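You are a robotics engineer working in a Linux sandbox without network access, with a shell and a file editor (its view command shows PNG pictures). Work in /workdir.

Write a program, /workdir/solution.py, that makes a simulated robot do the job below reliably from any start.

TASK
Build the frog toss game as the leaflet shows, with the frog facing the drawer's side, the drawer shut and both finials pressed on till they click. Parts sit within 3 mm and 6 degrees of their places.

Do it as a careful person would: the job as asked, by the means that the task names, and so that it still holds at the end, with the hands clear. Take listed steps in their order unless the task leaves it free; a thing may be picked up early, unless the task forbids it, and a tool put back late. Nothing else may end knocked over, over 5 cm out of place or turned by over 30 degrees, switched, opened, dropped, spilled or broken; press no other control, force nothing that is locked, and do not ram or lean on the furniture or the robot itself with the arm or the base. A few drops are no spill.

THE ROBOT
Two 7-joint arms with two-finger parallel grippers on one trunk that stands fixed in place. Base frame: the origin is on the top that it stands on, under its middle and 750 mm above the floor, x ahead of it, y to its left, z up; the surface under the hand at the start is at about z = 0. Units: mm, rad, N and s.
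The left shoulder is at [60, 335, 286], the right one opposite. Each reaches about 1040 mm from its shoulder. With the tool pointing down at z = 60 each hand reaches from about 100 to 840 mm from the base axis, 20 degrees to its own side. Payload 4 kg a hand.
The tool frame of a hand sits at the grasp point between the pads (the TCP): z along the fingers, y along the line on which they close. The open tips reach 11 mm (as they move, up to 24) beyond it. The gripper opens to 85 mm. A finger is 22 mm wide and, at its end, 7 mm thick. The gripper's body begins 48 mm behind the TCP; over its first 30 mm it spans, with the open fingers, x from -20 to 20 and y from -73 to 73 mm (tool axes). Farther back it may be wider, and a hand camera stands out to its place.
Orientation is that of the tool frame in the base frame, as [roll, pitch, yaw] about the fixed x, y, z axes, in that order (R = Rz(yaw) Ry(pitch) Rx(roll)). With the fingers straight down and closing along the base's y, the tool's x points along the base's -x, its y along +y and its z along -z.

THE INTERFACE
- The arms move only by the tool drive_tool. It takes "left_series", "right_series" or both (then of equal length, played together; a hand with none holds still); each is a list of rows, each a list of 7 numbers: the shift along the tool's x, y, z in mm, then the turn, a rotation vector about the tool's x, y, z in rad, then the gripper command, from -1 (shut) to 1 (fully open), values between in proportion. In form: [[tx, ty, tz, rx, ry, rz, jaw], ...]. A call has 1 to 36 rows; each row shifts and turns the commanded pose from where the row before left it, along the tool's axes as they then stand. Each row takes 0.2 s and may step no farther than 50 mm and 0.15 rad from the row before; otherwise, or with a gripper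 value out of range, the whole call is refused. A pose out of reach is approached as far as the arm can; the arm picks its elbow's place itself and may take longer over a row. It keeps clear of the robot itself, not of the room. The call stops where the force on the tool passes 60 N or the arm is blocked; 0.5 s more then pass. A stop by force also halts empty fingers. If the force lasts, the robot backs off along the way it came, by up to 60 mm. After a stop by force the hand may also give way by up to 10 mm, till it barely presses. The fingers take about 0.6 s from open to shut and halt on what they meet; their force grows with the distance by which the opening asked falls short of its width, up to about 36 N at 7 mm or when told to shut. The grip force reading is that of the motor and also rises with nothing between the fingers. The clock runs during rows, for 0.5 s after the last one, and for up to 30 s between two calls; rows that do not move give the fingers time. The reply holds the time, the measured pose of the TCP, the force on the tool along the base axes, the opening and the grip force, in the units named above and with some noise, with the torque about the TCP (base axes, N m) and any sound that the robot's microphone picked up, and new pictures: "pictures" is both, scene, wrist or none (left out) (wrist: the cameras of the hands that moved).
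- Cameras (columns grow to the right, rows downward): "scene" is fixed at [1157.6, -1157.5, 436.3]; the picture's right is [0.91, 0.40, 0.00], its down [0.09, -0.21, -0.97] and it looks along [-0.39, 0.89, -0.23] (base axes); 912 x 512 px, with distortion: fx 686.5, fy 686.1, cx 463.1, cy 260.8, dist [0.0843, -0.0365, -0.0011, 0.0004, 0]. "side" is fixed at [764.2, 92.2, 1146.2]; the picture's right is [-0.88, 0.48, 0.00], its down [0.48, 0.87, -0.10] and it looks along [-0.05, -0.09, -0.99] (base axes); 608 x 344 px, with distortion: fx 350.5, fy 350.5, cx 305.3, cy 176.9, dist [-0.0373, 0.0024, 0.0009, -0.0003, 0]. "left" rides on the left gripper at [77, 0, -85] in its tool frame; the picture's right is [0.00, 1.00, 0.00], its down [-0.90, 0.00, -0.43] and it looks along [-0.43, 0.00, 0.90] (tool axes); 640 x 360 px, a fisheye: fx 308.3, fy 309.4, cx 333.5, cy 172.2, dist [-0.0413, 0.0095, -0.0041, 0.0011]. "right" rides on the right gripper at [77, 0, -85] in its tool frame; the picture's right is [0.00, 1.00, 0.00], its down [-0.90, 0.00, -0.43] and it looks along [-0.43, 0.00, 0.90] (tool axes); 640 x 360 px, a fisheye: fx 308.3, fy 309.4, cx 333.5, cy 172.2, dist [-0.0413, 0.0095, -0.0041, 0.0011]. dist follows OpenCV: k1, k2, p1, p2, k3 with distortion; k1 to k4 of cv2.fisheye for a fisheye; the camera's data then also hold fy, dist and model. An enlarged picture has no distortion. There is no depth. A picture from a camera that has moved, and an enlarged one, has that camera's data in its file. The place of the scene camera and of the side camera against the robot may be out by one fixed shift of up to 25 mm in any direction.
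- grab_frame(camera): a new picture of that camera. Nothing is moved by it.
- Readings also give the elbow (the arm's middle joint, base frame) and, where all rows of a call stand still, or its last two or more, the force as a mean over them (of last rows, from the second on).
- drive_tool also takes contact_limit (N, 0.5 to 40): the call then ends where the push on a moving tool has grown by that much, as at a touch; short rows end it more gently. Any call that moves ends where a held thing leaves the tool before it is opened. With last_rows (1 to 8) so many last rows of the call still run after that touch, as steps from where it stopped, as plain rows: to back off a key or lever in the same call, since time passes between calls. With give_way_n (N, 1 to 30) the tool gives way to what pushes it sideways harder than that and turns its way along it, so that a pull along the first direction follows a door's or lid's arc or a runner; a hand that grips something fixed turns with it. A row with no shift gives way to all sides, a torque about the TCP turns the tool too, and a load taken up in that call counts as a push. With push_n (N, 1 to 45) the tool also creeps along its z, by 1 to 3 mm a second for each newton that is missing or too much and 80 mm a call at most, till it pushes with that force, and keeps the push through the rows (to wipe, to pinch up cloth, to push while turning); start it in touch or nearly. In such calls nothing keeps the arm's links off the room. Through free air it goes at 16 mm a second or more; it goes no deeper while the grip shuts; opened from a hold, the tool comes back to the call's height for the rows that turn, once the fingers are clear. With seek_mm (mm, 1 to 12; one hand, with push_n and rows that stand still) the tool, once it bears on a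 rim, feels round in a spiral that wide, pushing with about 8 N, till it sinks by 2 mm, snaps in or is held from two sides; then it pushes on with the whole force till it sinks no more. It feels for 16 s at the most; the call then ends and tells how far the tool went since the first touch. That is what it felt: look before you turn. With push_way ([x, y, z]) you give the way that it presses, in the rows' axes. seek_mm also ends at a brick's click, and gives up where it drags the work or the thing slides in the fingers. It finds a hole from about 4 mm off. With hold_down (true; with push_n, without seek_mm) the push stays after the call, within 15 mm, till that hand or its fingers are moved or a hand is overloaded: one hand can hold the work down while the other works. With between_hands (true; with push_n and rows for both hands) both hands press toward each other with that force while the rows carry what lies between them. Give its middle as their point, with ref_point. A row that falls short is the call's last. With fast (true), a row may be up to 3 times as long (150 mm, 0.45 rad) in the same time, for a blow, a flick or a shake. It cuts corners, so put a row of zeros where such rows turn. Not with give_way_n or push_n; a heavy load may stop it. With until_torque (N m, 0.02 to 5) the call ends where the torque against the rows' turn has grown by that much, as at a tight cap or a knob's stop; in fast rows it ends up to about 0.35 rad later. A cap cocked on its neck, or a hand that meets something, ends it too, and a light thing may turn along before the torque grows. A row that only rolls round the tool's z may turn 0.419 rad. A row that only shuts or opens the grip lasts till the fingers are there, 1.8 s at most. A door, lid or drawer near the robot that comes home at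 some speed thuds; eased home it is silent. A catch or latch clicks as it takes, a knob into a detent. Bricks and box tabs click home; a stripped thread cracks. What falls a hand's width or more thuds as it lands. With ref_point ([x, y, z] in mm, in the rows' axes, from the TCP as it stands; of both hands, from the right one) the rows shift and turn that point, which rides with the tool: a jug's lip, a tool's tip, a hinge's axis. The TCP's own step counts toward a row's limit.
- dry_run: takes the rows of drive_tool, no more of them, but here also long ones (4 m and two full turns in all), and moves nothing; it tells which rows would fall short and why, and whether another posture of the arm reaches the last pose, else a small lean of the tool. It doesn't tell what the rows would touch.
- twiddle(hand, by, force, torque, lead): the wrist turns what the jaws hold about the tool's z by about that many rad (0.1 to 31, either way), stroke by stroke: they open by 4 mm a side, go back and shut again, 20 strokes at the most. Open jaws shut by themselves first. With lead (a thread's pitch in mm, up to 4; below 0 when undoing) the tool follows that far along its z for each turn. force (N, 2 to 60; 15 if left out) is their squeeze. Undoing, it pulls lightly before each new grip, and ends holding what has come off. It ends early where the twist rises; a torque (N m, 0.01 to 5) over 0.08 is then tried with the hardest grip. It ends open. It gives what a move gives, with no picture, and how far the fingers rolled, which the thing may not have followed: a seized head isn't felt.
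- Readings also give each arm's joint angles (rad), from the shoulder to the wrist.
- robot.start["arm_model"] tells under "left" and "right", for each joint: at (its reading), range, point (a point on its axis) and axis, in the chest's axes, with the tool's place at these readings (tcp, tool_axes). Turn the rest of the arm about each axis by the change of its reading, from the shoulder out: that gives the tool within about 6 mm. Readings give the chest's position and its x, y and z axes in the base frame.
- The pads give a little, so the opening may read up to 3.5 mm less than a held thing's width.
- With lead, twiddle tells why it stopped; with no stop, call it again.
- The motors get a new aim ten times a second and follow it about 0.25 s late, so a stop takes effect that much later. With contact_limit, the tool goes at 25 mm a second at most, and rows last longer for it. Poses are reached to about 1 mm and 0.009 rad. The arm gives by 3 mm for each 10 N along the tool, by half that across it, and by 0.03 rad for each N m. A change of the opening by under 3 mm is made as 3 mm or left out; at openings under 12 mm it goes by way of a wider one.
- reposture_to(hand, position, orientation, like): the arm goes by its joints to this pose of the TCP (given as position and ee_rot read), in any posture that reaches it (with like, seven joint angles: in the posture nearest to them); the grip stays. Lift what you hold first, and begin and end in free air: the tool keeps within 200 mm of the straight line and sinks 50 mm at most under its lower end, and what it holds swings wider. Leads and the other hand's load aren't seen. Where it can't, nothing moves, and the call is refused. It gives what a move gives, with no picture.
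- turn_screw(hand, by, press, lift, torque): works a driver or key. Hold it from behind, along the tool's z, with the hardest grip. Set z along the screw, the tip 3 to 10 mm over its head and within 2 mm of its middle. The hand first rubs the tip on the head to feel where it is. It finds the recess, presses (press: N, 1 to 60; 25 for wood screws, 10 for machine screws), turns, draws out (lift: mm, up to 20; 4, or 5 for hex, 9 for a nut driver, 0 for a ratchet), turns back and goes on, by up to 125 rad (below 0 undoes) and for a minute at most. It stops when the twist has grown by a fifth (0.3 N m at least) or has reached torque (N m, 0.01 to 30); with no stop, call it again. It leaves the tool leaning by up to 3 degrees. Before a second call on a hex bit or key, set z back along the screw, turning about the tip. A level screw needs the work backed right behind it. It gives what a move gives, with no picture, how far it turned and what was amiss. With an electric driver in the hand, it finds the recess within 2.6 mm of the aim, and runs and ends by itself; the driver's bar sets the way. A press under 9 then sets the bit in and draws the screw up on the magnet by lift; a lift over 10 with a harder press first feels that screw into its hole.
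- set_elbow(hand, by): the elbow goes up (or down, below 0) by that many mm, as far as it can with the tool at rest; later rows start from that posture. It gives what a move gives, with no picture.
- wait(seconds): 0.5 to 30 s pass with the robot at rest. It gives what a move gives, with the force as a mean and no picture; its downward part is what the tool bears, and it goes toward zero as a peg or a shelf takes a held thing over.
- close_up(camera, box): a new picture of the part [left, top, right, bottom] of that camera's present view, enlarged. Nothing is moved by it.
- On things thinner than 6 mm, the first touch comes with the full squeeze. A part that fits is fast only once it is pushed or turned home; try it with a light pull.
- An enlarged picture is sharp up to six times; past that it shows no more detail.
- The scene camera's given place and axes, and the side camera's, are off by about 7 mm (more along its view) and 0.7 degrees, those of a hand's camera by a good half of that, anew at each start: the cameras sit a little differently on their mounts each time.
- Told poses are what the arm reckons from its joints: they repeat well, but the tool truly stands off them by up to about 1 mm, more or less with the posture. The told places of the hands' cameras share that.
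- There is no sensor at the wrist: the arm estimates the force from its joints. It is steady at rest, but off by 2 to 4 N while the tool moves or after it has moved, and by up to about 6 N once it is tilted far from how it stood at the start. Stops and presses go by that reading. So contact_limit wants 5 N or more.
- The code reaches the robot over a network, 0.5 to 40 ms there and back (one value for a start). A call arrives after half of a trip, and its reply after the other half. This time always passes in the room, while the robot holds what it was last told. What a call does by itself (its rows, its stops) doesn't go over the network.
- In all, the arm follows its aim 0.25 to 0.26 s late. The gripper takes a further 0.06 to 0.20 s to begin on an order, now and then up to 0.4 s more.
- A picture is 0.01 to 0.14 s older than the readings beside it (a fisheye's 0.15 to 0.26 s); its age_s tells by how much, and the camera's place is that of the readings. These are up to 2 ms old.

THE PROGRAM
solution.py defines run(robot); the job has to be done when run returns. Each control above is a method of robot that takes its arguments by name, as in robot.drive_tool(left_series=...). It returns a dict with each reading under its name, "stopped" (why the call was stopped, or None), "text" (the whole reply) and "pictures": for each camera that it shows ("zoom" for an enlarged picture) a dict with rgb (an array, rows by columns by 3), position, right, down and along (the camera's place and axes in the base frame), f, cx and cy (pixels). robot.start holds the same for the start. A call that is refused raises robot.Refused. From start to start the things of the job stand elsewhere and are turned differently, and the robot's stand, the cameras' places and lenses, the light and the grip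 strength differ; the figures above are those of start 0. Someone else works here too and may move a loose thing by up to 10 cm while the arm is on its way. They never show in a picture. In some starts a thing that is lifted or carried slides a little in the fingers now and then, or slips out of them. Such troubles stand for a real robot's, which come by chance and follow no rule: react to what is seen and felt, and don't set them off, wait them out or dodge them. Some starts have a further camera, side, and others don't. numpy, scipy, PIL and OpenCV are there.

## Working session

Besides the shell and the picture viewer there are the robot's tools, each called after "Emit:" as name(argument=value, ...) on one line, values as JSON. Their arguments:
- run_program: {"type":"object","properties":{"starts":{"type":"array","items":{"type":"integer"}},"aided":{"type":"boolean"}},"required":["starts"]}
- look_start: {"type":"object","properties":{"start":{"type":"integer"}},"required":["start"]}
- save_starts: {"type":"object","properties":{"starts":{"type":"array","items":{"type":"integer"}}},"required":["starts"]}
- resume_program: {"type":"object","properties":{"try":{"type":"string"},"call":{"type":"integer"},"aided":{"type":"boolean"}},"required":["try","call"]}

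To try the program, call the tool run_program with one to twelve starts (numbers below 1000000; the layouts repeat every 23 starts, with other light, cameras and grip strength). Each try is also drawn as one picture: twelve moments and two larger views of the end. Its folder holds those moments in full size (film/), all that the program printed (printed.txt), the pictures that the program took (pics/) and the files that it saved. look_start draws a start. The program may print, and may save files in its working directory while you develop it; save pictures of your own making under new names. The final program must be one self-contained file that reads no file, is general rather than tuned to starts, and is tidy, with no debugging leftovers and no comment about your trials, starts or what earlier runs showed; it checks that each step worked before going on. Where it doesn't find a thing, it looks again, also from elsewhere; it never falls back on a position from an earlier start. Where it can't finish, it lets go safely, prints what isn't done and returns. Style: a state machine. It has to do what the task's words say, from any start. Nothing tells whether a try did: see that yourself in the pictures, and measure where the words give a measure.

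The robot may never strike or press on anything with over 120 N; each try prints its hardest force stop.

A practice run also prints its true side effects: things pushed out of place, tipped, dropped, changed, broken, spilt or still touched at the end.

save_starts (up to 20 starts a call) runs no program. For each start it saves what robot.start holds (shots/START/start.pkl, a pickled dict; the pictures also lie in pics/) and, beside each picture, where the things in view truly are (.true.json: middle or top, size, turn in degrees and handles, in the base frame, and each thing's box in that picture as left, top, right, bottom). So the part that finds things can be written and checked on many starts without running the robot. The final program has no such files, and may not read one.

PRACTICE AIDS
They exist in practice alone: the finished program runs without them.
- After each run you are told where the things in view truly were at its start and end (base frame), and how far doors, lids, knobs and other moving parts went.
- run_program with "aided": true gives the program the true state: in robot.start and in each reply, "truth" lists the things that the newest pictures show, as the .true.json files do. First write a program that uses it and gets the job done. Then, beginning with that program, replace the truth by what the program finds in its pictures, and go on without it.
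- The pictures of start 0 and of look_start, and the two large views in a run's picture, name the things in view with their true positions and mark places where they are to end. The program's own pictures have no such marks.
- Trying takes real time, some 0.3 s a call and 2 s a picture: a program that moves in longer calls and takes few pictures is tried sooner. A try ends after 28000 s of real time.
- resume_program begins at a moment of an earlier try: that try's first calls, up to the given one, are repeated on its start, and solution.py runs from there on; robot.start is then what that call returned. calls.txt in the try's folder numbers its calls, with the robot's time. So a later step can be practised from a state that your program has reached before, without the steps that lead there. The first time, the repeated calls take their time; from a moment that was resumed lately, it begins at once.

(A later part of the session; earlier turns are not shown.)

```bash
cd /workdir && sed -n 330,620p src/80_builder.py
```

```text
        self.measure_grip(np.zeros(3))
        plan = takeover_plan(taker, part, giver.T, giver.width, goals, [b for b in scene.obstacles if b is not part], came_from)
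        taker.opening = plan.opening if plan else OPEN
        legs = plan and scene.way(taker, part.T @ plan.tool @ shift(z=-STANDOFF - 25))
        log("hand over", plan, legs)  # dev
        scene.travel(taker, legs)
        if not legs or self.measure_grip(np.zeros(3))[part] < SEEN or not self.take(plan):
            self.plan.failures += 1
            return self.after(f"the other hand can't take the {part.name}", self.check_grip)
        giver.let_go(release)
        scene.park(giver)
        self.origin = resting(part.name, EZ, apply(self.origin, part.shape.middle) - 3 * EZ, heading(part.T))
        return self.check_grip

    # ---- putting down ----

    def shift_cabinet(self):
        """Lifts the cabinet a little, takes it to its new place and looks where it has come to stand."""
        arm, cabinet = self.arm, self.scene.cabinet
        stops = [arm.aim] + [T @ inv(arm.grip) for T in self.cabinet_way]
        legs = [Leg(A, B) for A, B in zip(stops, stops[1:])]
        if not arm.can_follow(legs):
            self.arm.let_go(self.plan.release)
            return self.after("the arm can't take the cabinet that way", self.choose)
        if not arm.follow([T for leg in legs for T in leg.steps(0.4)]):
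            raise Setback(f"the cabinet didn't get to its place: {arm.stopped}")
        self.cabinet_moves += 1
        log("carried", arm.force, arm.width, (arm.T - arm.aim)[:3, 3])  # dev
        down = moved(arm.aim, (self.origin @ inv(arm.grip) - arm.aim)[2, 3] * EZ)
        arm.straight(moved(down, 10 * EZ), 0.4)
        arm.creep(down, 2.0, 30)
        log("set down", arm.force, arm.width, (arm.T - arm.aim)[:3, 3])  # dev
        cabinet.T = shift(*cabinet.T[:2, 3]) @ turn(EZ, heading(cabinet.T))
        self.arm.let_go(self.plan.release)
        views = self.scene.look_round(apply(cabinet.T, (0, 0, DECK)), 330, 2, (), cabinet, (330,), (50, 65), [arm])
        before = cabinet.T  # dev
        self.scene.locate_cabinet(views)
        log("cabinet now", show(cabinet.T), np.array(apart(before, cabinet.T)))  # dev
        return self.choose

    def put_down(self):
        """Lowers the held part to its rest, lets go and looks how it has come to lie."""
        part = self.plan.part
        self.lower(self.plan.target)
        part.rests.append(self.plan.target[2, :3])
        self.step.regrasps += 1
        return self.look_again if self.step.regrasps < 4 else self.after(f"the {part.name} is hard to turn over", self.look_again)

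    def lower(self, target):
        arm = self.arm
        tool = target @ inv(arm.grip)
        self.scene.go(arm, moved(tool, (20 + SAG) * EZ))
        arm.creep(moved(tool, -0.5 * EZ), 2.5, 7)
        log("lowered", (arm.T - tool)[:3, 3], arm.force)  # dev
        self.last_seen = arm.load.middle
        self.arm.let_go(self.plan.release)

    # ---- building a part in ----

    def carry(self):
        """Takes the part over its place, and the other hand to where it can watch."""
        scene, arm = self.scene, self.arm
        self.choose_symmetry()
        hover = [self.tool_before_entry(HOVER, lift) for lift in (SAG, SAG / 2, 0)]
        scene.go(arm, next((T for T in hover if posture(arm.side, T)[2] > 0.03), hover[-1]))
        self.watch()
        return self.line_up

    def watch(self):
        scene, arm, part, step = self.scene, self.arm, self.plan.part, self.step
        seated = self.tool_before_entry(-step.stroke)
        passing = [Body(arm.gripper.shape, T) for T in (seated, between(arm.aim, seated, 0.5), seated @ shift(z=-STANDOFF))]
        points = apply(self.tool_before_entry(6) @ arm.grip, leading_corners(part.name))
        points = np.vstack([points, points + 10 * self.way(step) + 5 * EZ, part.middle])
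        hidden_by = [body for body in scene.obstacles if body is not part]
        closing, far = arm.T[:3, 1], 170 + 1.2 * part.shape.radius

        def worth(sights):
            return -14 * np.abs(np.abs(sights @ closing) - 0.72) + 8 * sights[:, 2]

        distances, above = (far, far + 60, far + 130), np.array([part.middle, part.middle + part.shape.radius * self.way(step) + 60 * EZ])
        legs = scene.find_vantage(scene.other(arm), points, hidden_by, worth, distances, (20, 30, 42), passing)
        if legs is None:
            legs = scene.find_vantage(scene.other(arm), above, hidden_by, worth, np.add(distances, 60), (35, 50, 65), passing)
        scene.travel(scene.other(arm), legs)
        log("watch", legs and unit(points.mean(0) - (scene.other(arm).T @ arm.camera)[:3, 3]), closing)  # dev

    def line_up(self):
        """Measures the part against its place and corrects, till it is right in front of it."""
        arm, plan, part, step = self.arm, self.plan, self.plan.part, self.step
        for _ in range(5):
            shares = self.measure_entry()
            if shares[step.base.part if step.base else self.scene.cabinet] < 0.35 and not plan.cabinet_checked:
                return self.after("its place isn't seen where it was", self.find_cabinet)
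            if shares[part] < 0.35:
                plan.failures += 1
                return self.after(f"the {part.name} isn't seen in the hand", self.check_grip)
            self.choose_symmetry()
            tool = self.tool_before_entry(6)
            mm, degrees = apart(tool @ arm.grip, part.T)
            log("line up", (tool @ arm.grip - part.T)[:3, 3], round(degrees, 2))  # dev
            if mm < 2.5 and degrees < 1.5:
                break
            aside = np.linalg.norm(np.cross((tool - arm.T)[:3, 3], self.way(step)))
            if not arm.creep(tool if degrees < 4 and aside < 8 else self.tool_before_entry(HOVER), 5.0, 12, rest=2):
                return self.back_off
        return self.insert

    def on_course(self, depth):
        """Measures whether the held part has got this deep, unswerved."""
        self.measure_entry()
        mm, degrees = apart(self.tool_before_entry(-depth) @ self.arm.grip, self.plan.part.T)
        log("on course", depth, round(mm, 2), round(degrees, 2), self.arm.force)  # dev
        return mm < 3 and degrees < 2.5

    def insert(self):
        """Leads the part in. A board swings in the fingers rather than push back, so it is watched through its gates."""
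        arm, part, step = self.arm, self.plan.part, self.step
        board, going = KINDS[step.name][0] == WHITE, True
        for gate in step.gates:
            if gate and not (arm.creep(self.tool_before_entry(6 - gate), 3.0, 12) and self.on_course(gate - 6)):
                return self.back_off
            arm.creep(self.tool_before_entry(2 - gate), 2.0, 12)
            log("entry", (arm.T - arm.aim)[:3, 3], arm.force)  # dev
            going = arm.creep(arm.corrected(self.tool_before_entry(-gate - min(step.stroke + 1, 10))), 1.5, 9 if board else 16)
            log("entered", (arm.T - arm.aim)[:3, 3], arm.force)  # dev
            if board and not self.on_course(gate + 10):
                return self.back_off
        if board or (going and step.stroke > 9):
            arm.creep(self.tool_before_entry(-step.stroke - 1), 3.0, 12)
        log("inserted", (arm.T - self.tool_before_entry(-step.stroke))[:3, 3], arm.force)  # dev
        if board or (step.name == "finial" and arm.clicked):
            return self.release
        self.measure_entry()
        short = (self.goal(step) - part.T)[:3, 3] @ self.way(step)
        log("short", round(short, 2), (inv(self.goal(step) @ self.plan.symmetry) @ part.T)[:3, 3], round(misfit(part.name, part.T, self.goal(step))[1], 2))  # dev
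        if short > {"drawer": 15, "finial": step.stroke - 2}.get(step.name, 2.5):
            return self.back_off
        return self.push_finial if step.name == "finial" else self.release

    def back_off(self):
        arm = self.arm
        arm.creep(moved(arm.aim, self.way(self.step) * ((self.tool_before_entry(10) - arm.T)[:3, 3] @ self.way(self.step))), 3.0, 25, rest=2)
        arm.resettle()
        self.plan.failures += 0.5
        return self.after(f"the {self.plan.part.name} didn't go in", self.check_grip)

    def push_finial(self):
        """Pushes the finial on as hard as the fingers' hold allows."""
        self.arm.press(FINIAL_PUSH)
        log("push", self.arm.force, self.arm.T[:3, 3], self.arm.width)  # dev
        return self.release

    def release(self):
        """Lets go of the part, and looks whether it sits in its place."""
        scene, step, part = self.scene, self.step, self.plan.part
        self.arm.let_go(self.plan.release)
        self.last_seen, step.clicked = part.middle, part.name == "finial" and self.arm.clicked
        scene.build_in(part, self.seated(part))
        if self.look_at(part) > SEEN and step.takes(part, self.goal(step)) or step.clicked:
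            return self.accept(part)
        scene.take_out(part)
        return self.after(f"the {part.name} doesn't sit in its place", self.look_again)

    def accept(self, part):
        step = self.step
        step.part, self.barred = part, []
        step.done = step.name != "drawer" and (step.name != "finial" or step.clicked)
        return self.choose

    def look_at(self, part):
        """Measures a built-in part from where the hands are. Gives the share of its edges found."""
        scene = self.scene
        views = [scene.view(arm, part.middle, 2 * part.shape.radius + 75, Joint(np.eye(4), 1.0, 0.15)) for arm in scene.arms]
        views = [view for view in views if view]
        share = scene.measure(views, (4, 2, 1))[part]
        part.T = respun(views, part, scene.scenery)
        log("check", part.name, len(views), round(share, 2), (inv(self.seat(self.step)) @ part.T)[:3, 3], np.array(misfit(part.name, part.T, self.seat(self.step))))  # dev
        snap("check", views, [part, scene.cabinet], scene.scenery)  # dev
        return share

    def shut_fingers_at(self, touch):
        """Takes the shut fingers of an arm to the first of some poses."""
        if not touch:
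            raise Setback("no hand can get there")
        arm, (first, *_) = touch
        arm.opening = 0
        self.scene.go(arm, first @ shift(z=-STANDOFF))
        if not arm.creep(first, 5.0, 12):
            raise Setback("something is in the fingers' way")
        return touch

    def shut_drawer(self):
        """Pushes the knob with the side of the shut fingers."""
        scene, step, drawer, way = self.scene, self.step, self.step.part, self.way(self.step)
        tools = [shift(0, -42 - abs(lean) / 6, 22) @ turn(EY, aside) @ turn(EX, lean) @ shift(z=12) @ turn(EZ, degrees) @ DOWN
                 for degrees in (-90, 90) for lean in (0, 12, 24, -12, -20) for aside in (0, -15, 15, -30, 30)]
        pushes = [(drawer.T @ shift(y=-10) @ tool, self.seat(step) @ tool) for tool in tools]
        arm, (_, home) = self.shut_fingers_at(easiest_touch(scene.arms, drawer, pushes, scene.obstacles))
        arm.creep(moved(home, -8 * way), 4.0, 15)
        arm.creep(moved(home, 2.5 * way), 1.5, 25)
        log("shut", (arm.T - home)[:3, 3], arm.force)  # dev
        scene.built[drawer].reset(step.place @ shift(y=min((arm.T - home)[:3, 3] @ way, 0)))
        arm.straight(moved(arm.aim, -12 * way))
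        arm.straight(arm.aim @ shift(z=-STANDOFF), rest=2)
        arm.resettle()
        step.done = self.look_at(drawer) > SEEN and self.drawer_gap() < 1.5
        return self.choose if step.done else self.after("the drawer isn't shut", self.choose)

    def drawer_gap(self):
        step = self.steps[0]
        return (self.seat(step) - step.part.T)[:3, 3] @ self.way(step)

    def press_finial(self):
        """Presses on the finial's top with the shut fingers till it clicks."""
        scene, step, finial = self.scene, self.step, self.step.part
        top = self.seat(step) @ shift(z=finial.shape.high[2] + finger_tip(0) + 10)
        tools = [[top @ turn(EZ, degrees) @ turn(EY, lean) @ DOWN] for degrees in range(0, 360, 30) for lean in (0, -8, 8)]
        arm, _ = self.shut_fingers_at(easiest_touch(scene.arms, finial, tools, scene.obstacles))
        arm.clicked = False
        arm.creep(moved(arm.aim, -11 * EZ), 2.0, 8)
        for force in (30, 45):
            if not arm.clicked:
                arm.press(force)
                log("press", force, arm.force, arm.T[:3, 3] - top[:3, 3], arm.width)  # dev
        arm.straight(moved(arm.aim, STANDOFF * EZ), rest=2)
        arm.resettle()
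        share = self.look_at(finial)
        step.done = arm.clicked or (step.setbacks > 0 and share > SEEN and misfit("finial", finial.T, self.seat(step))[0] < 1)
        return self.choose if step.done else self.after("the finial didn't click", self.choose)

    # ---- trouble, and the end ----

    def recover(self):
        for arm in self.scene.arms:
            if arm.T[2, 3] < 200:
                arm.creep(moved(arm.T, 40 * EZ), 5.0, 20, rest=2)
            arm.resettle()
        if self.plan and self.arm.load:
            self.plan.failures += 1
            return self.check_grip if self.plan.cabinet_checked or self.arm.width < 1 else self.find_cabinet
        return self.survey

    def put_back(self):
        """Puts the held part back where it came from, to take it another way."""
        self.lower(self.origin)
        return self.look_again

    def give_up(self):
        """Puts what a hand holds back where it came from, or failing that, straight down."""
            if self.plan and self.arm.load:
                self.lower(self.origin)
        for arm in self.scene.arms:
                if arm.load:
                    arm.creep(moved(arm.aim, -arm.load.vertices[:, 2].min() * EZ), 3.0, 7)
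                    arm.let_go(min(arm.width + 12, OPEN))
        return self.finish

    def inspect(self):
        """Looks at the finished game from several sides. A step whose part isn't seen in its place is taken up again."""
        scene, first = self.scene, self.steps[0]
        views = scene.look_round(apply(scene.cabinet.T, (0, -10, DECK + 20)), 380, 4, (), scene.cabinet, (400,), (45, 60))
        shares = scene.measure(views, (4, 2, 1))
        log("inspect", len(views), np.array(list(shares.values())), np.array(misfit("drawer", first.part.T, self.seat(first))))  # dev
        snap("inspect", views, list(scene.built), scene.scenery)  # dev
        if shares[scene.cabinet] < SEEN:
            return self.after("the cabinet isn't where it was", self.survey)
        if shares[first.part] > SEEN and self.drawer_gap() > 1.5:
            first.done = False
            return self.after("it has come open", self.choose)
        for step in self.steps:
            if shares[step.part] < SEEN and not step.doubted:
                part, step.part, step.done, step.doubted, self.last_seen = step.part, None, False, True, step.part.middle
                scene.take_out(part)
                scene.look_again(part)
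                return self.after("it isn't seen in its place", self.choose)
        return self.finish

    def finish(self):
        for arm in self.scene.arms:
                self.scene.park(arm)
        undone = [step.name for step in self.steps if not step.done]
        print("Not done: " + ", ".join(undone) if undone else "The game is built.")


def run(robot):
    robot = Spy(robot)  # dev
    Builder(robot).run()
```

```bash
cd /workdir && sed -n 48,156p src/60_grasps.py; cat src/50_space.py
```

```text
class Grasps:
    """All the grasps of one kind of part: tool poses in the part's frame, widths, pinched points and costs."""

    def __init__(self, name):
        self.shape, rows = SHAPES[name], []
        for point, axis, width, bites, cost in pinches(name):
            first = -EZ if abs(axis[2]) < 0.01 else unit(np.cross(axis, EX if abs(axis[0]) < 0.5 else EY))
            for degrees, sign, (k, bite), aside in itertools.product(range(0, 360, 10), SIDES, enumerate(bites), (0, -4, 4)):
                z, y = turn(axis, degrees)[:3, :3] @ first, sign * axis
                x = np.cross(y, z)
                tool = pose(np.c_[x, y, z], point - z * (finger_tip(width) - bite) + x * aside)
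                rows.append((tool, width, point, cost + 0.5 * k + abs(aside) / 6))
        self.tools, self.widths, self.points, self.costs = (np.array(column) for column in zip(*rows))
        self.fits = functools.lru_cache(maxsize=None)(self.fits)

    def fits(self, k):
        """Whether the open hand gets there without touching the part."""
        spheres = spread(backed(self.tools[k], (0, 8, 16, 30)), gripper(self.widths[k] + 8).fine)
        return gaps(spheres, [Body(self.shape, np.eye(4))], 3, table=False).min() > 1.8


grasps_of = functools.lru_cache(maxsize=None)(Grasps)


def backed(T, distances):
    return np.array([T @ shift(z=-d) for d in distances])


def awkwardness(side, tools, widths):
    """A cost for each tool pose; infinite where the arm can't take it or the hand would meet the table."""
    cost, (x, y, z, height) = np.full(len(tools), np.inf), tools[:, 2].T
    lean = np.degrees(np.arccos(np.clip(-z, -1, 1)))
    tips = height + z * finger_tip(widths) - 11 * np.abs(x) - (widths / 2 + 11) * np.abs(y)
    from_other_arm = np.linalg.norm((wrist_of(tools) - shoulder_of(-side))[:, :2], axis=1)
    near = np.flatnonzero((lean < MOST_LEAN) & (tips > 1) & (height + 100 * x - 82 * z > 3) & (from_other_arm > 250))
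    joints, _, slack = posture(side, tools[near])
    slack = np.minimum(slack, posture(side, tools[near] @ shift(z=-STANDOFF))[2])
    cost[near] = np.where(slack > 0.03, (lean[near] / 28) ** 2 + 2 * np.maximum(np.abs(joints[:, 6]) - 1.8, 0)
                          + 5 * np.maximum(0.3 - slack, 0) + np.maximum(-side * tools[near, 1, 3] - 120, 0) / 40, np.inf)
    return cost


def placing_cost(side, target, came_from, grasps, index=slice(None)):
    """The awkwardness of some grasps with the part at a target; the arm has to reach where it comes from as well."""
    costs = awkwardness(side, target @ grasps.tools[index], grasps.widths[index])
    usable = np.flatnonzero(np.isfinite(costs))
    costs[usable[posture(side, moved(target, came_from) @ grasps.tools[index][usable])[2] < 0.03]] = np.inf
    return costs


def room(side, tool, width, bodies, came_from=None):
    """How the hand fits at a pose and on its way in: the opening to use, and a cost that is infinite if it doesn't."""
    poses = backed(tool, np.r_[7:40:8, 50, STANDOFF])
    if came_from is not None:
        poses = np.concatenate([poses, [moved(tool, came_from * share) for share in np.linspace(0.1, 1, 8)]])
    if gaps(limb_spheres(side, posture(side, poses[::3])[1], poses[::3]), bodies, 26).min() > 25:
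        for extra, margin, cost in ((16, 3.5, 0), (9, 2.5, 0.8), (8, 1.0, 2)):
            opening = int(min(max(width, 7) + extra, OPEN))
            hands = np.vstack([gripper(opening).fine, gripper(width).fine[::3]])
            if all(gaps(spread(some, hands), bodies, margin + 1).min() > margin for some in (tool, poses)):
                return opening, cost
    return None, np.inf


class Plan:
    """A part, the arm and grasp that take it, and the pose that it is to get."""

    def __init__(self, arm, part, tool, width, point, opening, target, release, final, cost=0.0):
        self.arm, self.part, self.tool, self.width, self.point = arm, part, tool, width, point
        self.opening, self.target, self.release, self.final, self.cost = opening, target, release, final, cost
        self.symmetry = np.eye(4)     # the turn of the part against its place that doesn't show
        self.failures, self.cabinet_checked, self.handover = 0, False, False


def distrust(barred, side, tools):
    """A cost for tool poses that are like those which have failed."""
    return sum(3 * np.exp(-(((tools - T)[..., :3, :] * [60, 60, 60, 1] / 35) ** 2).sum((-1, -2))) for s, T in barred if s == side)


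def best_plan(arms, parts, targets, bodies, came_from, final, barred=()):
    """The cheapest way to take one of the parts to one of the targets (pose, cost), or None."""
    options = []
    for arm, part in itertools.product(arms, parts):
        grasps = grasps_of(part.name)
        taking = grasps.costs + awkwardness(arm.side, part.T @ grasps.tools, grasps.widths)
        taking += distrust(barred, arm.side, part.T @ grasps.tools)
        usable = np.flatnonzero(np.isfinite(taking))
        for target, extra in targets:
            costs = taking[usable] + extra + 1.2 * placing_cost(arm.side, target, came_from, grasps, usable)
            options += [(costs[i], arm, part, usable[i], target) for i in np.flatnonzero(np.isfinite(costs))]
    options.sort(key=lambda option: option[0])

    @functools.lru_cache(maxsize=None)
    def room_to_take(arm, part, k):
        grasps, others = grasps_of(part.name), [b for b in bodies if b is not part]
        return room(arm.side, part.T @ grasps.tools[k], grasps.widths[k], others, 40 * EZ) if grasps.fits(k) else (0, np.inf)

    best, least, tried = None, np.inf, 0
    for cost, arm, part, k, target in options:
        if cost >= least or tried > 400:
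            break
        opening, taking = room_to_take(arm, part, k)
        if cost + taking < least:
            grasps, others, tried = grasps_of(part.name), [b for b in bodies if b is not part], tried + 1
            release, placing = room(arm.side, target @ grasps.tools[k], grasps.widths[k], others, came_from)
            if cost + taking + placing < least:
                least = cost + taking + placing
                best = Plan(arm, part, grasps.tools[k], grasps.widths[k], grasps.points[k], opening, target, release, final, least)
    log("plan", best and (best.arm.name, best.part.name, best.point, best.width, best.opening, best.release, "lean", round(angle((best.part.T @ best.tool)[:3, 2], -EZ)), round(angle((best.target @ best.tool)[:3, 2], -EZ))), round(least, 2), len(options), tried)  # dev


# --------------------------------------------------------------------------------------
# Free space: clear ways for a hand, and places from which its camera sees a thing
# --------------------------------------------------------------------------------------

def spheres_at(points, radius=0.0):
    return np.c_[points, np.full(len(points), float(radius))]


def spread(poses, spheres):
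    """The spheres (x, y, z, radius) of a frame at each of its poses, in one list."""
    poses = np.asarray(poses).reshape(-1, 4, 4)
    centres = np.einsum("kij,nj->kni", poses[:, :3, :3], spheres[:, :3]) + poses[:, None, :3, 3]
    return np.c_[centres.reshape(-1, 3), np.tile(spheres[:, 3], len(poses))]


def gaps(spheres, bodies, enough, table=True):
    """How far each sphere is from the bodies and the table, up to enough."""
    centres, radii = spheres[:, :3], spheres[:, 3]
    result = np.minimum(centres[:, 2] - radii, enough) if table else np.full(len(spheres), float(enough))
    for body in bodies:
        local, shape = apply(inv(body.T), centres), body.shape
        near = np.flatnonzero(np.maximum(shape.low - local, local - shape.high).max(1) < radii + enough)
        if len(near):
            distance = shape.clearance(local[near], radii[near].max() + enough)
            result[near] = np.minimum(result[near], distance - radii[near])
    return result


def limb_spheres(side, elbow, T):
    """Spheres along the forearm and the upper arm. The forearm gets more room, as it swings wider with the elbow."""
    return np.vstack([spheres_at(np.linspace(wrist_of(T), elbow, 6).reshape(-1, 3), 60),
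                      spheres_at(np.linspace(elbow, np.broadcast_to(shoulder_of(side), elbow.shape), 11)[1:-1].reshape(-1, 3), 26)])


class Space:
    """What one arm has to keep clear of: the table, the things on it and the other arm.
    The sag is by how much its load may slide down in the fingers on the way."""

    def __init__(self, arm, other, bodies, sag=0.0):
        self.arm = arm
        self.bodies = [b for b in bodies if b is not arm.load]
        self.other_hand = [Body(other.gripper.shape, other.T)] + ([other.load] if other.load else [])
        self.other_limb = limb_spheres(other.side, other.elbow, other.T)
        self.spheres = arm.gripper.coarse
        if arm.load:
            grips = [moved(arm.grip, -mm * arm.T[2, :3]) for mm in {0.0, sag}]
            self.spheres = np.vstack([self.spheres, spread(grips, cover(arm.load.shape.solids, 14, 0))])
        self.least = np.minimum((-0.12, 150, 20, 30), self.leeway(arm.aim[None]) - (0.02, 4, 2, 2))

    def leeway(self, poses):
        """The margin of the joints, and the gaps from arm to arm, from arm to things and to the other hand."""
        _, elbows, slack = posture(self.arm.side, poses)
        spheres, limb = spread(poses, self.spheres), limb_spheres(self.arm.side, elbows, poses)
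        large = np.vstack([spheres[spheres[:, 3] > 30], limb])
        return np.array([slack.min(), np.linalg.norm(large[:, None, :3] - self.other_limb[None, :, :3], axis=-1).min(),
                         gaps(limb, self.bodies, 25).min(), gaps(np.vstack([spheres, limb]), self.other_hand, 35, table=False).min()])

    def clear(self, poses, margins):
        """Whether the hand and its load keep these margins at these poses, and the arm can take them."""
        poses = np.asarray(poses).reshape(-1, 4, 4)
        joints, _, slack = posture(self.arm.side, poses)
        if slack.min() < self.least[0] or np.abs(np.diff(joints[:, 4:], axis=0)).max(initial=0) > 1.0:
            return False
        wanted = np.repeat(np.broadcast_to(margins, len(poses)), len(self.spheres))
        return (gaps(spread(poses, self.spheres), self.bodies, wanted.max() + 1) >= wanted).all() and (self.leeway(poses) > self.least).all()

    def elbow_room(self, poses):
        """Through how many of the poses the arm gets before its elbow sinks too near to something."""
        side = self.arm.side
        for count, (T, elbow) in enumerate(zip(poses, self.arm.elbows(poses))):
            sunk, raised = (gaps(limb_spheres(side, place, T), self.bodies, 50).min() for place in (elbow, posture(side, T, 0)[1]))
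            if sunk < raised - 4:
                return count
        return len(poses)

    def raised(self, T, height):
        """The pose at another height, as far nearer to the shoulder or farther from it as the arm needs."""
        T = moved(T, (height - T[2, 3]) * EZ)
        line = wrist_of(T) - shoulder_of(self.arm.side)
        level = np.hypot(line[0], line[1])
        nearest = 50 + np.sqrt(max(FOREARM ** 2 - (UPPER_ARM - line[2]) ** 2, 0))
        farthest = np.sqrt(max(705 ** 2 - line[2] ** 2, 1)) - 0.5 * max(line[2] - 330, 0)
        return moved(T, (np.clip(level, nearest, farthest) - level) * unit(line * [1, 1, 0]))

    def leg(self, A, B):
        """The straight leg from A to B that keeps the wrist within its range."""
        roll = posture(self.arm.side, np.array([A, B]))[0][:, 6]
        short = Leg(A, B)
        steps = posture(self.arm.side, short.samples(60, 30))[0][:, 6]
        wraps = round((np.unwrap(steps)[-1] - roll[1]) / (2 * np.pi))
        return Leg(A, B, -self.arm.side * wraps) if wraps else short

    def route(self, goal, margins=(22,)):
        """The legs of a clear way to the goal that keeps the first of these margins that can be kept, or None."""
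        start = self.arm.aim
        level = max(start[2, 3], goal[2, 3])
        ways = [[]]
        for height in level + np.array([0, 45, 90, 140, 200, 260]):
            if height < 430:
                up, over = self.raised(start, height), self.raised(goal, height)
                ways += [[over], [up], [up, over]]
        high, back = max(level, 330), start @ shift(z=-90)
        ways += [[self.raised(start, high), overhead(self.arm.side, x, y, 360, 120), self.raised(goal, high)] for x, y in ((470, 300), (480, 60))]
        ways += [[back, self.raised(back, high), self.raised(goal, high)]]
        for margin, stops in itertools.product(margins, ways):
            stops = [start] + stops + [goal]
            legs = [self.leg(A, B) for A, B in zip(stops, stops[1:]) if max(apart(A, B)) > 0.01]
            if all(self.leg_is_clear(leg, start, goal, margin) for leg in legs) and self.arm.can_follow(legs):
                return legs
        return None

    def leg_is_clear(self, leg, start, goal, margin):
        poses = leg.samples(max(margin, 8), 9)
        from_end = np.min([np.linalg.norm(poses[:, :3, 3] - T[:3, 3], axis=1)
                           + 60 * np.linalg.norm(poses[:, :3, :3] - T[:3, :3], axis=(1, 2)) for T in (start, goal)], axis=0)
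        return self.clear(poses, np.clip(0.3 * from_end - 3, -3, margin))

    def vantages(self, point, distances, elevations, near=None):
        """Tool poses whose camera looks at the point, with their lines of sight and a cost in seconds."""
        arm, near = self.arm, self.arm.aim if near is None else near
        azimuth, elevation, distance, yaw = (g.ravel() for g in np.meshgrid(
            np.radians(np.arange(0, 360, 20)), np.radians(elevations), distances, np.arange(0, 360, 24)))
        sight = -np.c_[np.cos(azimuth) * np.cos(elevation), np.sin(azimuth) * np.cos(elevation), np.sin(elevation)]
        level = Rotation.from_euler("z", yaw + heading(near), degrees=True).as_matrix() @ DOWN[:3, :3]
        local = np.einsum("kji,kj->ki", level, sight)
        forward = np.clip(np.arctan2(-local[:, 0], local[:, 2]), *np.radians([8, 21]))
        aside = np.clip(np.arcsin(local[:, 1]), *np.radians([-32, 32]))
        usable = np.c_[-np.sin(forward) * np.cos(aside), np.sin(aside), np.cos(forward) * np.cos(aside)]
        axis = np.cross(usable, local)
        lean = np.arcsin(np.linalg.norm(axis, axis=1))
        poses = np.tile(np.eye(4), (len(sight), 1, 1))
        poses[:, :3, :3] = level @ Rotation.from_rotvec(unit(axis) * lean[:, None]).as_matrix()
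        poses[:, :3, 3] = point - sight * distance[:, None] - poses[:, :3, :3] @ arm.camera[:3, 3]
        joints, _, slack = posture(arm.side, poses)
        roll = np.abs(joints[:, 6] - posture(arm.side, near)[0][6]) + np.linalg.norm(poses[:, :3, 2] - near[:3, 2], axis=1) / 2
        seconds = np.maximum(np.linalg.norm(poses[:, :3, 3] - near[:3, 3], axis=1) / 230, roll / 0.7)
        keep = (slack > 0.05) & (lean < np.radians(48)) & ((usable * local).sum(1) > 0)
        crossing = np.maximum(60 - arm.side * wrist_of(poses)[:, 1], 0) / 60
        return poses[keep], sight[keep], (seconds + lean + crossing)[keep]

    def seen_share(self, T, points, hidden_by):
        """The share of the points that the camera sees with the tool at T."""
        origin = (T @ self.arm.camera)[:3, 3]
        distance = cast(origin, unit(points - origin), hidden_by + self.other_hand)[0]
        return np.mean(distance > np.linalg.norm(points - origin, axis=1) - 3)
```

```bash
cd /workdir && cat src/70_scene.py
```

```text
# --------------------------------------------------------------------------------------
# The scene: what is known of the things, and the moving and looking that keep it up to date
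# --------------------------------------------------------------------------------------

# Places of the left hand (x, y, z, heading); the right hand's are their mirror images
READY, PARKED = (420, 300, 390, 25), (450, 480, 340, 140)
SURVEY = ((340, 450, 385, 35), (590, 450, 360, 35), (540, 190, 365, 90), (560, 220, 365, 165), (430, 430, 385, 250))
MARGINS = (22, 9, 3)    # a hand that has to get somewhere keeps the first of these that it can
SAG = 24.0              # a carried part gets this much more room below it


class Setback(Exception):
    """Something didn't go as planned."""


def novelty(views, point):
    """Rates lines of sight by how much they differ from those of earlier views."""
    earlier = np.array([unit(point - view.T[:3, 3]) for view in views]).reshape(-1, 3)
    return lambda sights: np.degrees(np.arccos((sights @ earlier.T).max(1, initial=0.57).clip(max=1))) / 7


class Scene:
    """The two arms and the things on the table."""

    def __init__(self, robot):
        self.robot, self.arms = robot, [Arm(robot, "left", 1), Arm(robot, "right", -1)]
        self.table = self.cabinet = None
        self.fixtures, self.loose, self.lumps = [], [], []
        self.built = {}     # the parts that are built in, each with a joint for its pose in the cabinet's frame

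    @property
    def things(self):
        return ([self.cabinet] if self.cabinet else []) + list(self.built) + self.fixtures + self.loose

    @property
    def obstacles(self):
        return self.things + [lump.body for lump in self.lumps]

    @property
    def scenery(self):
        return ([self.table] if self.table else []) + self.things

    def missing(self, name):
        return KINDS[name][1] - sum(part.name == name for part in self.things)

    def build_in(self, part, T):
        self.loose.remove(part)
        self.built[part] = Joint(inv(self.cabinet.T) @ T, *PLAY.get(part.name, (0.3, 0.4)))

    def take_out(self, part):
        del self.built[part]
        self.loose.append(part)

    def other(self, arm):
        return self.arms[arm is self.arms[0]]

    # ---- moving ----

    def space(self, arm, also=(), sag=0.0):
        return Space(arm, self.other(arm), self.obstacles + list(also), sag)

    def way(self, arm, goal):
        """The legs of a way with as much room as can be had, or None."""
        legs = self.space(arm, sag=SAG).route(goal, MARGINS[:2]) if arm.load else None
        return self.space(arm).route(goal, MARGINS) if legs is None else legs

    def travel(self, arm, legs):
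        """Follows the legs. The elbow is raised wherever it would sink too low, also on a stroke from their end."""
        poses = [T for leg in legs for T in leg.steps()] + [legs[-1].B] * 2 if legs else []
        while poses:
            count = max(self.space(arm).elbow_room(poses + [poses[-1] @ shift(z=STANDOFF)]), 3)
            if not arm.follow(poses[:count]):
                raise Setback(f"the {arm.name} arm was stopped on its way: {arm.stopped}")
            if count <= len(poses):
                arm.raise_elbow()
            poses = poses[count:]
        arm.resettle()

    def go(self, arm, goal):
        """Takes a hand to a pose by a clear way; the other hand makes room if it has to."""
        self.untwist(arm)
        other = self.other(arm)
        crowded = np.linalg.norm(other.T[:2, 3] - goal[:2, 3]) < 260 and not other.load
        legs = None if crowded else self.space(arm, sag=SAG).route(goal)
        for making_room in (other, arm, other):
            if legs is None:
                self.park(making_room)
                legs = self.way(arm, goal)
        if legs is None:
            raise Setback(f"the {arm.name} hand has no clear way")
        self.travel(arm, legs)

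    def park(self, arm):
        self.travel(arm, self.way(arm, overhead(arm.side, *PARKED)))

    def untwist(self, arm):
        """A twisted arm goes up into free air and takes its usual posture."""
        if arm.twisted(arm.T):
            parked = overhead(arm.side, *PARKED)
            self.travel(arm, self.space(arm).route(parked) or self.space(arm).route(pose(arm.aim[:3, :3], parked[:3, 3]), MARGINS))
            if arm.T[2, 3] > PARKED[2] - 10:
                arm.reposture(parked)

    def get_ready(self):
        """Takes both hands up over the table, with the elbows raised."""
        for arm in sorted(self.arms, key=lambda arm: -arm.T[2, 3]):
            ready = overhead(arm.side, *READY)
            if self.cabinet:
                self.go(arm, ready)
            else:
                arm.straight(pose(arm.aim[:3, :3], ready[:3, 3]) if arm.twisted(ready) else ready, rest=2)
            if arm.twisted(ready) or arm.joints[1] < 0:
                arm.reposture(ready)

    # ---- looking ----

    def view(self, arm, point=None, size=None, wobble=None):
        """A view from where the hand is: enlarged round a point, or all of it. None if the point is out of view."""
        picture = arm.zoom(point, size) if size else self.robot.grab_frame(camera=arm.name)["pictures"][arm.name]
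        return picture and arm.view(picture, wobble, [self.other(arm)])

    def find_vantage(self, arm, points, hidden_by, worth, distances, elevations, also=()):
        """The legs of a way to where the hand's camera sees the points well, or None."""
        self.untwist(arm)
        space = self.space(arm, also)
        poses, sights, seconds = space.vantages(points.mean(0), distances, elevations)
        costs, best, least, shares, failures = seconds - worth(sights), None, np.inf, {}, 0
        for k in np.argsort(costs)[:900]:
            if costs[k] >= least - 0.5 or failures > 8:
                break
            eye = tuple(np.rint((poses[k] @ arm.camera)[:3, 3]))
            if eye not in shares:
                shares[eye] = space.seen_share(poses[k], points, hidden_by)
            cost = costs[k] + 14 * max(0.9 - shares[eye], 0)
            if shares[eye] > 0.3 and cost < least - 0.5 and space.clear(poses[k], 25):
                legs = space.route(poses[k])
                failures += legs is None
                if legs is not None:
                    best, least = legs, cost
        return best

    def look_round(self, point, size, count, views=(), body=None, distances=(230, 290), elevations=(42, 55, 70), arms=None):
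        """Adds to some views of a point till there are so many, each from another side."""
        hidden_by = [b for b in self.things if b is not body]
        views, hidden_by = list(views), hidden_by + [lump.body for lump in self.lumps if lump.body.shape.clearance(point[None])[0] > 12]
        for arm in arms or sorted(self.arms, key=lambda arm: (arm.load is not None, -arm.side * point[1])):
            if len(views) < count and np.linalg.norm(self.other(arm).T[:2, 3] - point[:2]) < 330:
                self.park(self.other(arm))
            while len(views) < count:
                legs = self.find_vantage(arm, point + corners(9, 9, 6), hidden_by, novelty(views, point), distances, elevations)
                self.travel(arm, legs)
                view = legs is not None and self.view(arm, point, size)
                if not view:
                    break
                views.append(view)
        return views

    def overview(self):
        """Views of the whole table, taken by both hands at once."""
        self.get_ready()
        views = []
        for stop in SURVEY:
            ways = [self.space(arm).leg(arm.aim, overhead(arm.side, *stop)).steps() for arm in self.arms]
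            ways = [way + [way[-1]] * (max(map(len, ways)) + 3 - len(way)) for way in ways]
            reply = self.robot.drive_tool(pictures="wrist", **{f"{arm.name}_series": arm.rows(way)
                                                               for arm, way in zip(self.arms, ways)})
            if not all([arm.arrived(reply, way) for arm, way in zip(self.arms, ways)]):
                raise Setback("an arm was stopped while it looked over the table")
            views += [arm.view(reply["pictures"][arm.name], None, [self.other(arm)]) for arm in self.arms]
        return views

    def measure(self, views, reaches, targets=(), joints=(), spreads=((2, 2, 0.1), (0.01, 0.01, 1)), **options):
        """Fits the cabinet with all that is built in, and further targets. Gives each body's share of edges found."""
        base = Joint(self.cabinet.T, *spreads)
        targets = [*targets, (self.cabinet, [base])] + [(part, [base, seat]) for part, seat in self.built.items()]
        joints = [*joints, base, *self.built.values(), *{view.wobble: None for view in views}]
        shares = fit(views, targets, joints, self.scenery, reaches, **options)
        return {body: share for (body, _), share in zip(targets, shares)}

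    # ---- finding ----

    def survey(self):
        """Looks over the table and finds all that it can."""
        views, first = self.overview(), not self.table
        self.lumps = []
        self.locate_cabinet(views)
        if first:
            self.table = find_table(top_view([Backdrop(view, [self.cabinet]) for view in views], GREEN, 0))
        self.locate_drawer(views)
        self.locate_fixtures(views)
        self.suppose_in_holders()
        if first:
            self.calibrate(views)
        self.confirm_parts(views, list(self.loose))
        self.locate_drawer(views)
        self.find_parts(views, np.array([150, -750, 2]), np.array([950, 750, 75]))

    def locate_cabinet(self, views):
        if self.cabinet and self.measure(views, (8, 4, 2), spreads=FLAT)[self.cabinet] > 0.55:
            return
        cabinet, share = find_cabinet(views)
        log("cabinet", show(cabinet.T), round(share, 2))  # dev
        if share < 0.4:
            raise Setback("the cabinet wasn't found")
        self.cabinet = self.cabinet or cabinet
        self.cabinet.T = cabinet.T
        self.measure(views, (3, 2), spreads=FLAT)

    def look_for_cabinet(self, arm):
        views = self.look_round(apply(self.cabinet.T, (0, 0, DECK)), None, 3, (), self.cabinet, (300, 360), (50, 65), [arm])
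        if not views:
            raise Setback("the cabinet can't be looked at")
        self.locate_cabinet(views)

    def locate_drawer(self, views):
        if self.missing("drawer") > 0:
            drawer, share = find_drawer(views, [Backdrop(view, self.things) for view in views], self.scenery)
            log("drawer", show(drawer.T), round(share, 2))  # dev
            self.loose += [drawer] * (share > 0.5)

    def locate_fixtures(self, views):
        """Finds the trays and the leaflet, unless they are where they were."""
        if self.fixtures and all(settle(views, b.name, [b.T], (0.1, 0.02), [other for other in self.scenery if other is not b], (2,))[1] > 0.4
                                 for b in self.fixtures):
            return
        self.fixtures = []
        backdrops = [Backdrop(view, self.things) for view in views]
        green = bare_table(backdrops, self.table)
        for name in HOLDERS:
            tray, share = find_tray(views, backdrops, name, green, self.scenery)
            log(name, show(tray.T), round(share, 2))  # dev
            self.fixtures.append(tray)
        backdrops = [Backdrop(view, self.things) for view in views]
        self.fixtures.append(find_leaflet(views, backdrops, bare_table(backdrops, self.table), self.scenery)[0])

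    def suppose_in_holders(self):
        """Large parts are looked for in their holders first."""
        self.loose += [part for name in KINDS if name not in SMALL_PARTS and self.missing(name) > 0 for part in self.in_holders(name)
                       if all(np.linalg.norm(part.middle - other.middle) > 25 for other in self.loose)]

    def in_holders(self, name):
        return [Body(SHAPES[name], tray.T @ T, name) for tray in self.fixtures
                for kind, T in HOLDERS.get(tray.name, ()) if kind == name]

    def calibrate(self, views):
        """Works out how the cameras sit on their mounts, from close views of the cabinet as well."""
        point = apply(self.cabinet.T, (0, 0, DECK))
        for arm in self.arms:
            views = views + self.look_round(point, 330, 2, (), self.cabinet, (330,), (50, 65), [arm])
        trays = [(tray, [Joint(tray.T, *FLAT)]) for tray in self.fixtures if tray.name in HOLDERS]
        wood_tray, (joint,) = trays[-1]
        held = [(part, [joint, inv(wood_tray.T) @ part.T]) for part in self.loose if KINDS[part.name][0] in (RED, WHITE)]
        joints = [chain[0] for _, chain in trays] + [arm.mount for arm in self.arms]
        shares = self.measure(views, (3, 2), trays + held, joints, FLAT, most=100)
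        for arm in self.arms:
            arm.mount.spread /= 50
            arm.mount.reset(arm.mount.T)
        log("calibrated", np.array(list(shares.values())), *[np.r_[arm.mount.T[:3, 3], np.degrees(rotvec(arm.mount.T))] for arm in self.arms])  # dev

    def confirm_parts(self, views, parts):
        """Forgets those of some loose parts that the views don't show where they are thought to be."""
        for part in parts:
            others = [body for body in self.scenery if body is not part]
            found, share = settle(views, part.name, spins(part), (1.5, 2), others, (3, 2))
            log("confirm", part.name, np.array(apart(found.T, part.T)), round(share, 2))  # dev
            if share < (0.45 if KINDS[part.name][0] in (WHITE, WOOD) else 0.6):
                self.loose.remove(part)
            elif part.name not in SMALL_PARTS:
                part.T = found.T

    def wanted(self, colour):
        return [name for name, kind in KINDS.items() if kind[0] == colour and self.missing(name) > 0]

    def lumps_in(self, views, colours, low, high):
        backdrops = [Backdrop(view, self.scenery) for view in views]
        return [lump for colour in colours for lump in find_lumps(backdrops, colour, self.things, self.table, low, high)]

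    def find_parts(self, views, low, high):
        """Finds the missing parts that lie within a box. What it can't make out stays an obstacle."""
        waiting = self.lumps_in(views, [colour for colour in (BRASS, RED, WHITE) if self.wanted(colour)], low, high)
        self.lumps = [lump for lump in self.lumps if ((lump.middle < low) | (lump.middle > high)).any()] + waiting
        log("lumps", [(l.colour, l.middle.round(), len(l.points)) for l in waiting])  # dev
        for _ in range(16):
            waiting = [lump for lump in waiting if self.wanted(lump.colour)]
            if not waiting:
                break
            lump = max(waiting, key=lambda lump: (lump.colour, len(lump.points)))
            waiting.remove(lump)
            close = self.identify(lump, views)
            if close:
                rest = self.lumps_in(close + views, [lump.colour], lump.points.min(0) - 4, lump.points.max(0) + 5)
                self.lumps = [other for other in self.lumps if other is not lump and not other.belongs_to(self.loose[-1])] + rest
                waiting = [other for other in waiting + rest if other in self.lumps]
        self.lumps = [lump for lump in self.lumps if self.wanted(lump.colour)]

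    def identify(self, lump, wide):
        """Looks at a lump till it knows a part in it. Gives the close views if it does."""
        views = []
        for count in (3, 5):
            views = self.look_round(lump.middle, max(130, lump.size + 45), count, views, lump.body)
            hull = Hull(lump, views + wide, self.scenery)
            for name in self.wanted(lump.colour) if len(views) > 1 else ():
                guesses = hull.poses(name, 10) + [part.T for part in self.in_holders(name)
                                                  if np.linalg.norm(part.middle - lump.middle) < 25]
                part, share = recognise(views, name, guesses, self.scenery) if guesses else (None, 0)
                log("identify", lump.middle.round(), len(views), name, len(guesses), round(share, 2), part and show(part.T))  # dev
                if share > good_fit(name, views) and (count > 3 or np.ptp(np.sort(spin_scores(views, part, self.scenery))[2:]) > 0.6):
                    snap("found", views[:2], [part], self.scenery)  # dev
                    self.loose.append(part)
                    return views
            if not hull.filled.any():
                break
        return None

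    def search(self, point):
        """Looks for the missing parts round a point. What fell there may have knocked others over."""
        point = np.r_[point[:2], 30]
        views = self.look_round(point + 50 * EZ, None, 5, (), self.cabinet, (260, 330), (50, 62, 75))
        self.confirm_parts(views, [part for part in self.loose if np.abs(part.middle - point).max() < 140])
        self.locate_drawer(views)
        self.find_parts(views, point - (170, 170, 28), point + (170, 170, 110))

    def look_again(self, part, guesses=()):
        """Looks where a part should be. Tells whether it is there; if not, it is forgotten."""
        views = self.look_round(part.middle, 2 * part.shape.radius + 70, 3, (), part)
        self.loose.remove(part)
        near = settle(views, part.name, [part.T], (6, 20), self.scenery, (9, 6))[0].T
        found, share = recognise(views, part.name, [near, *spins(part), *guesses], self.scenery)
        log("look again", part.name, round(share, 2), found and np.array(apart(found.T, part.T)))  # dev
        if share > (good_fit(part.name, views) if part.name in SMALL_PARTS else 0.55):
            part.T = found.T
            self.loose.append(part)
        return part in self.loose
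```

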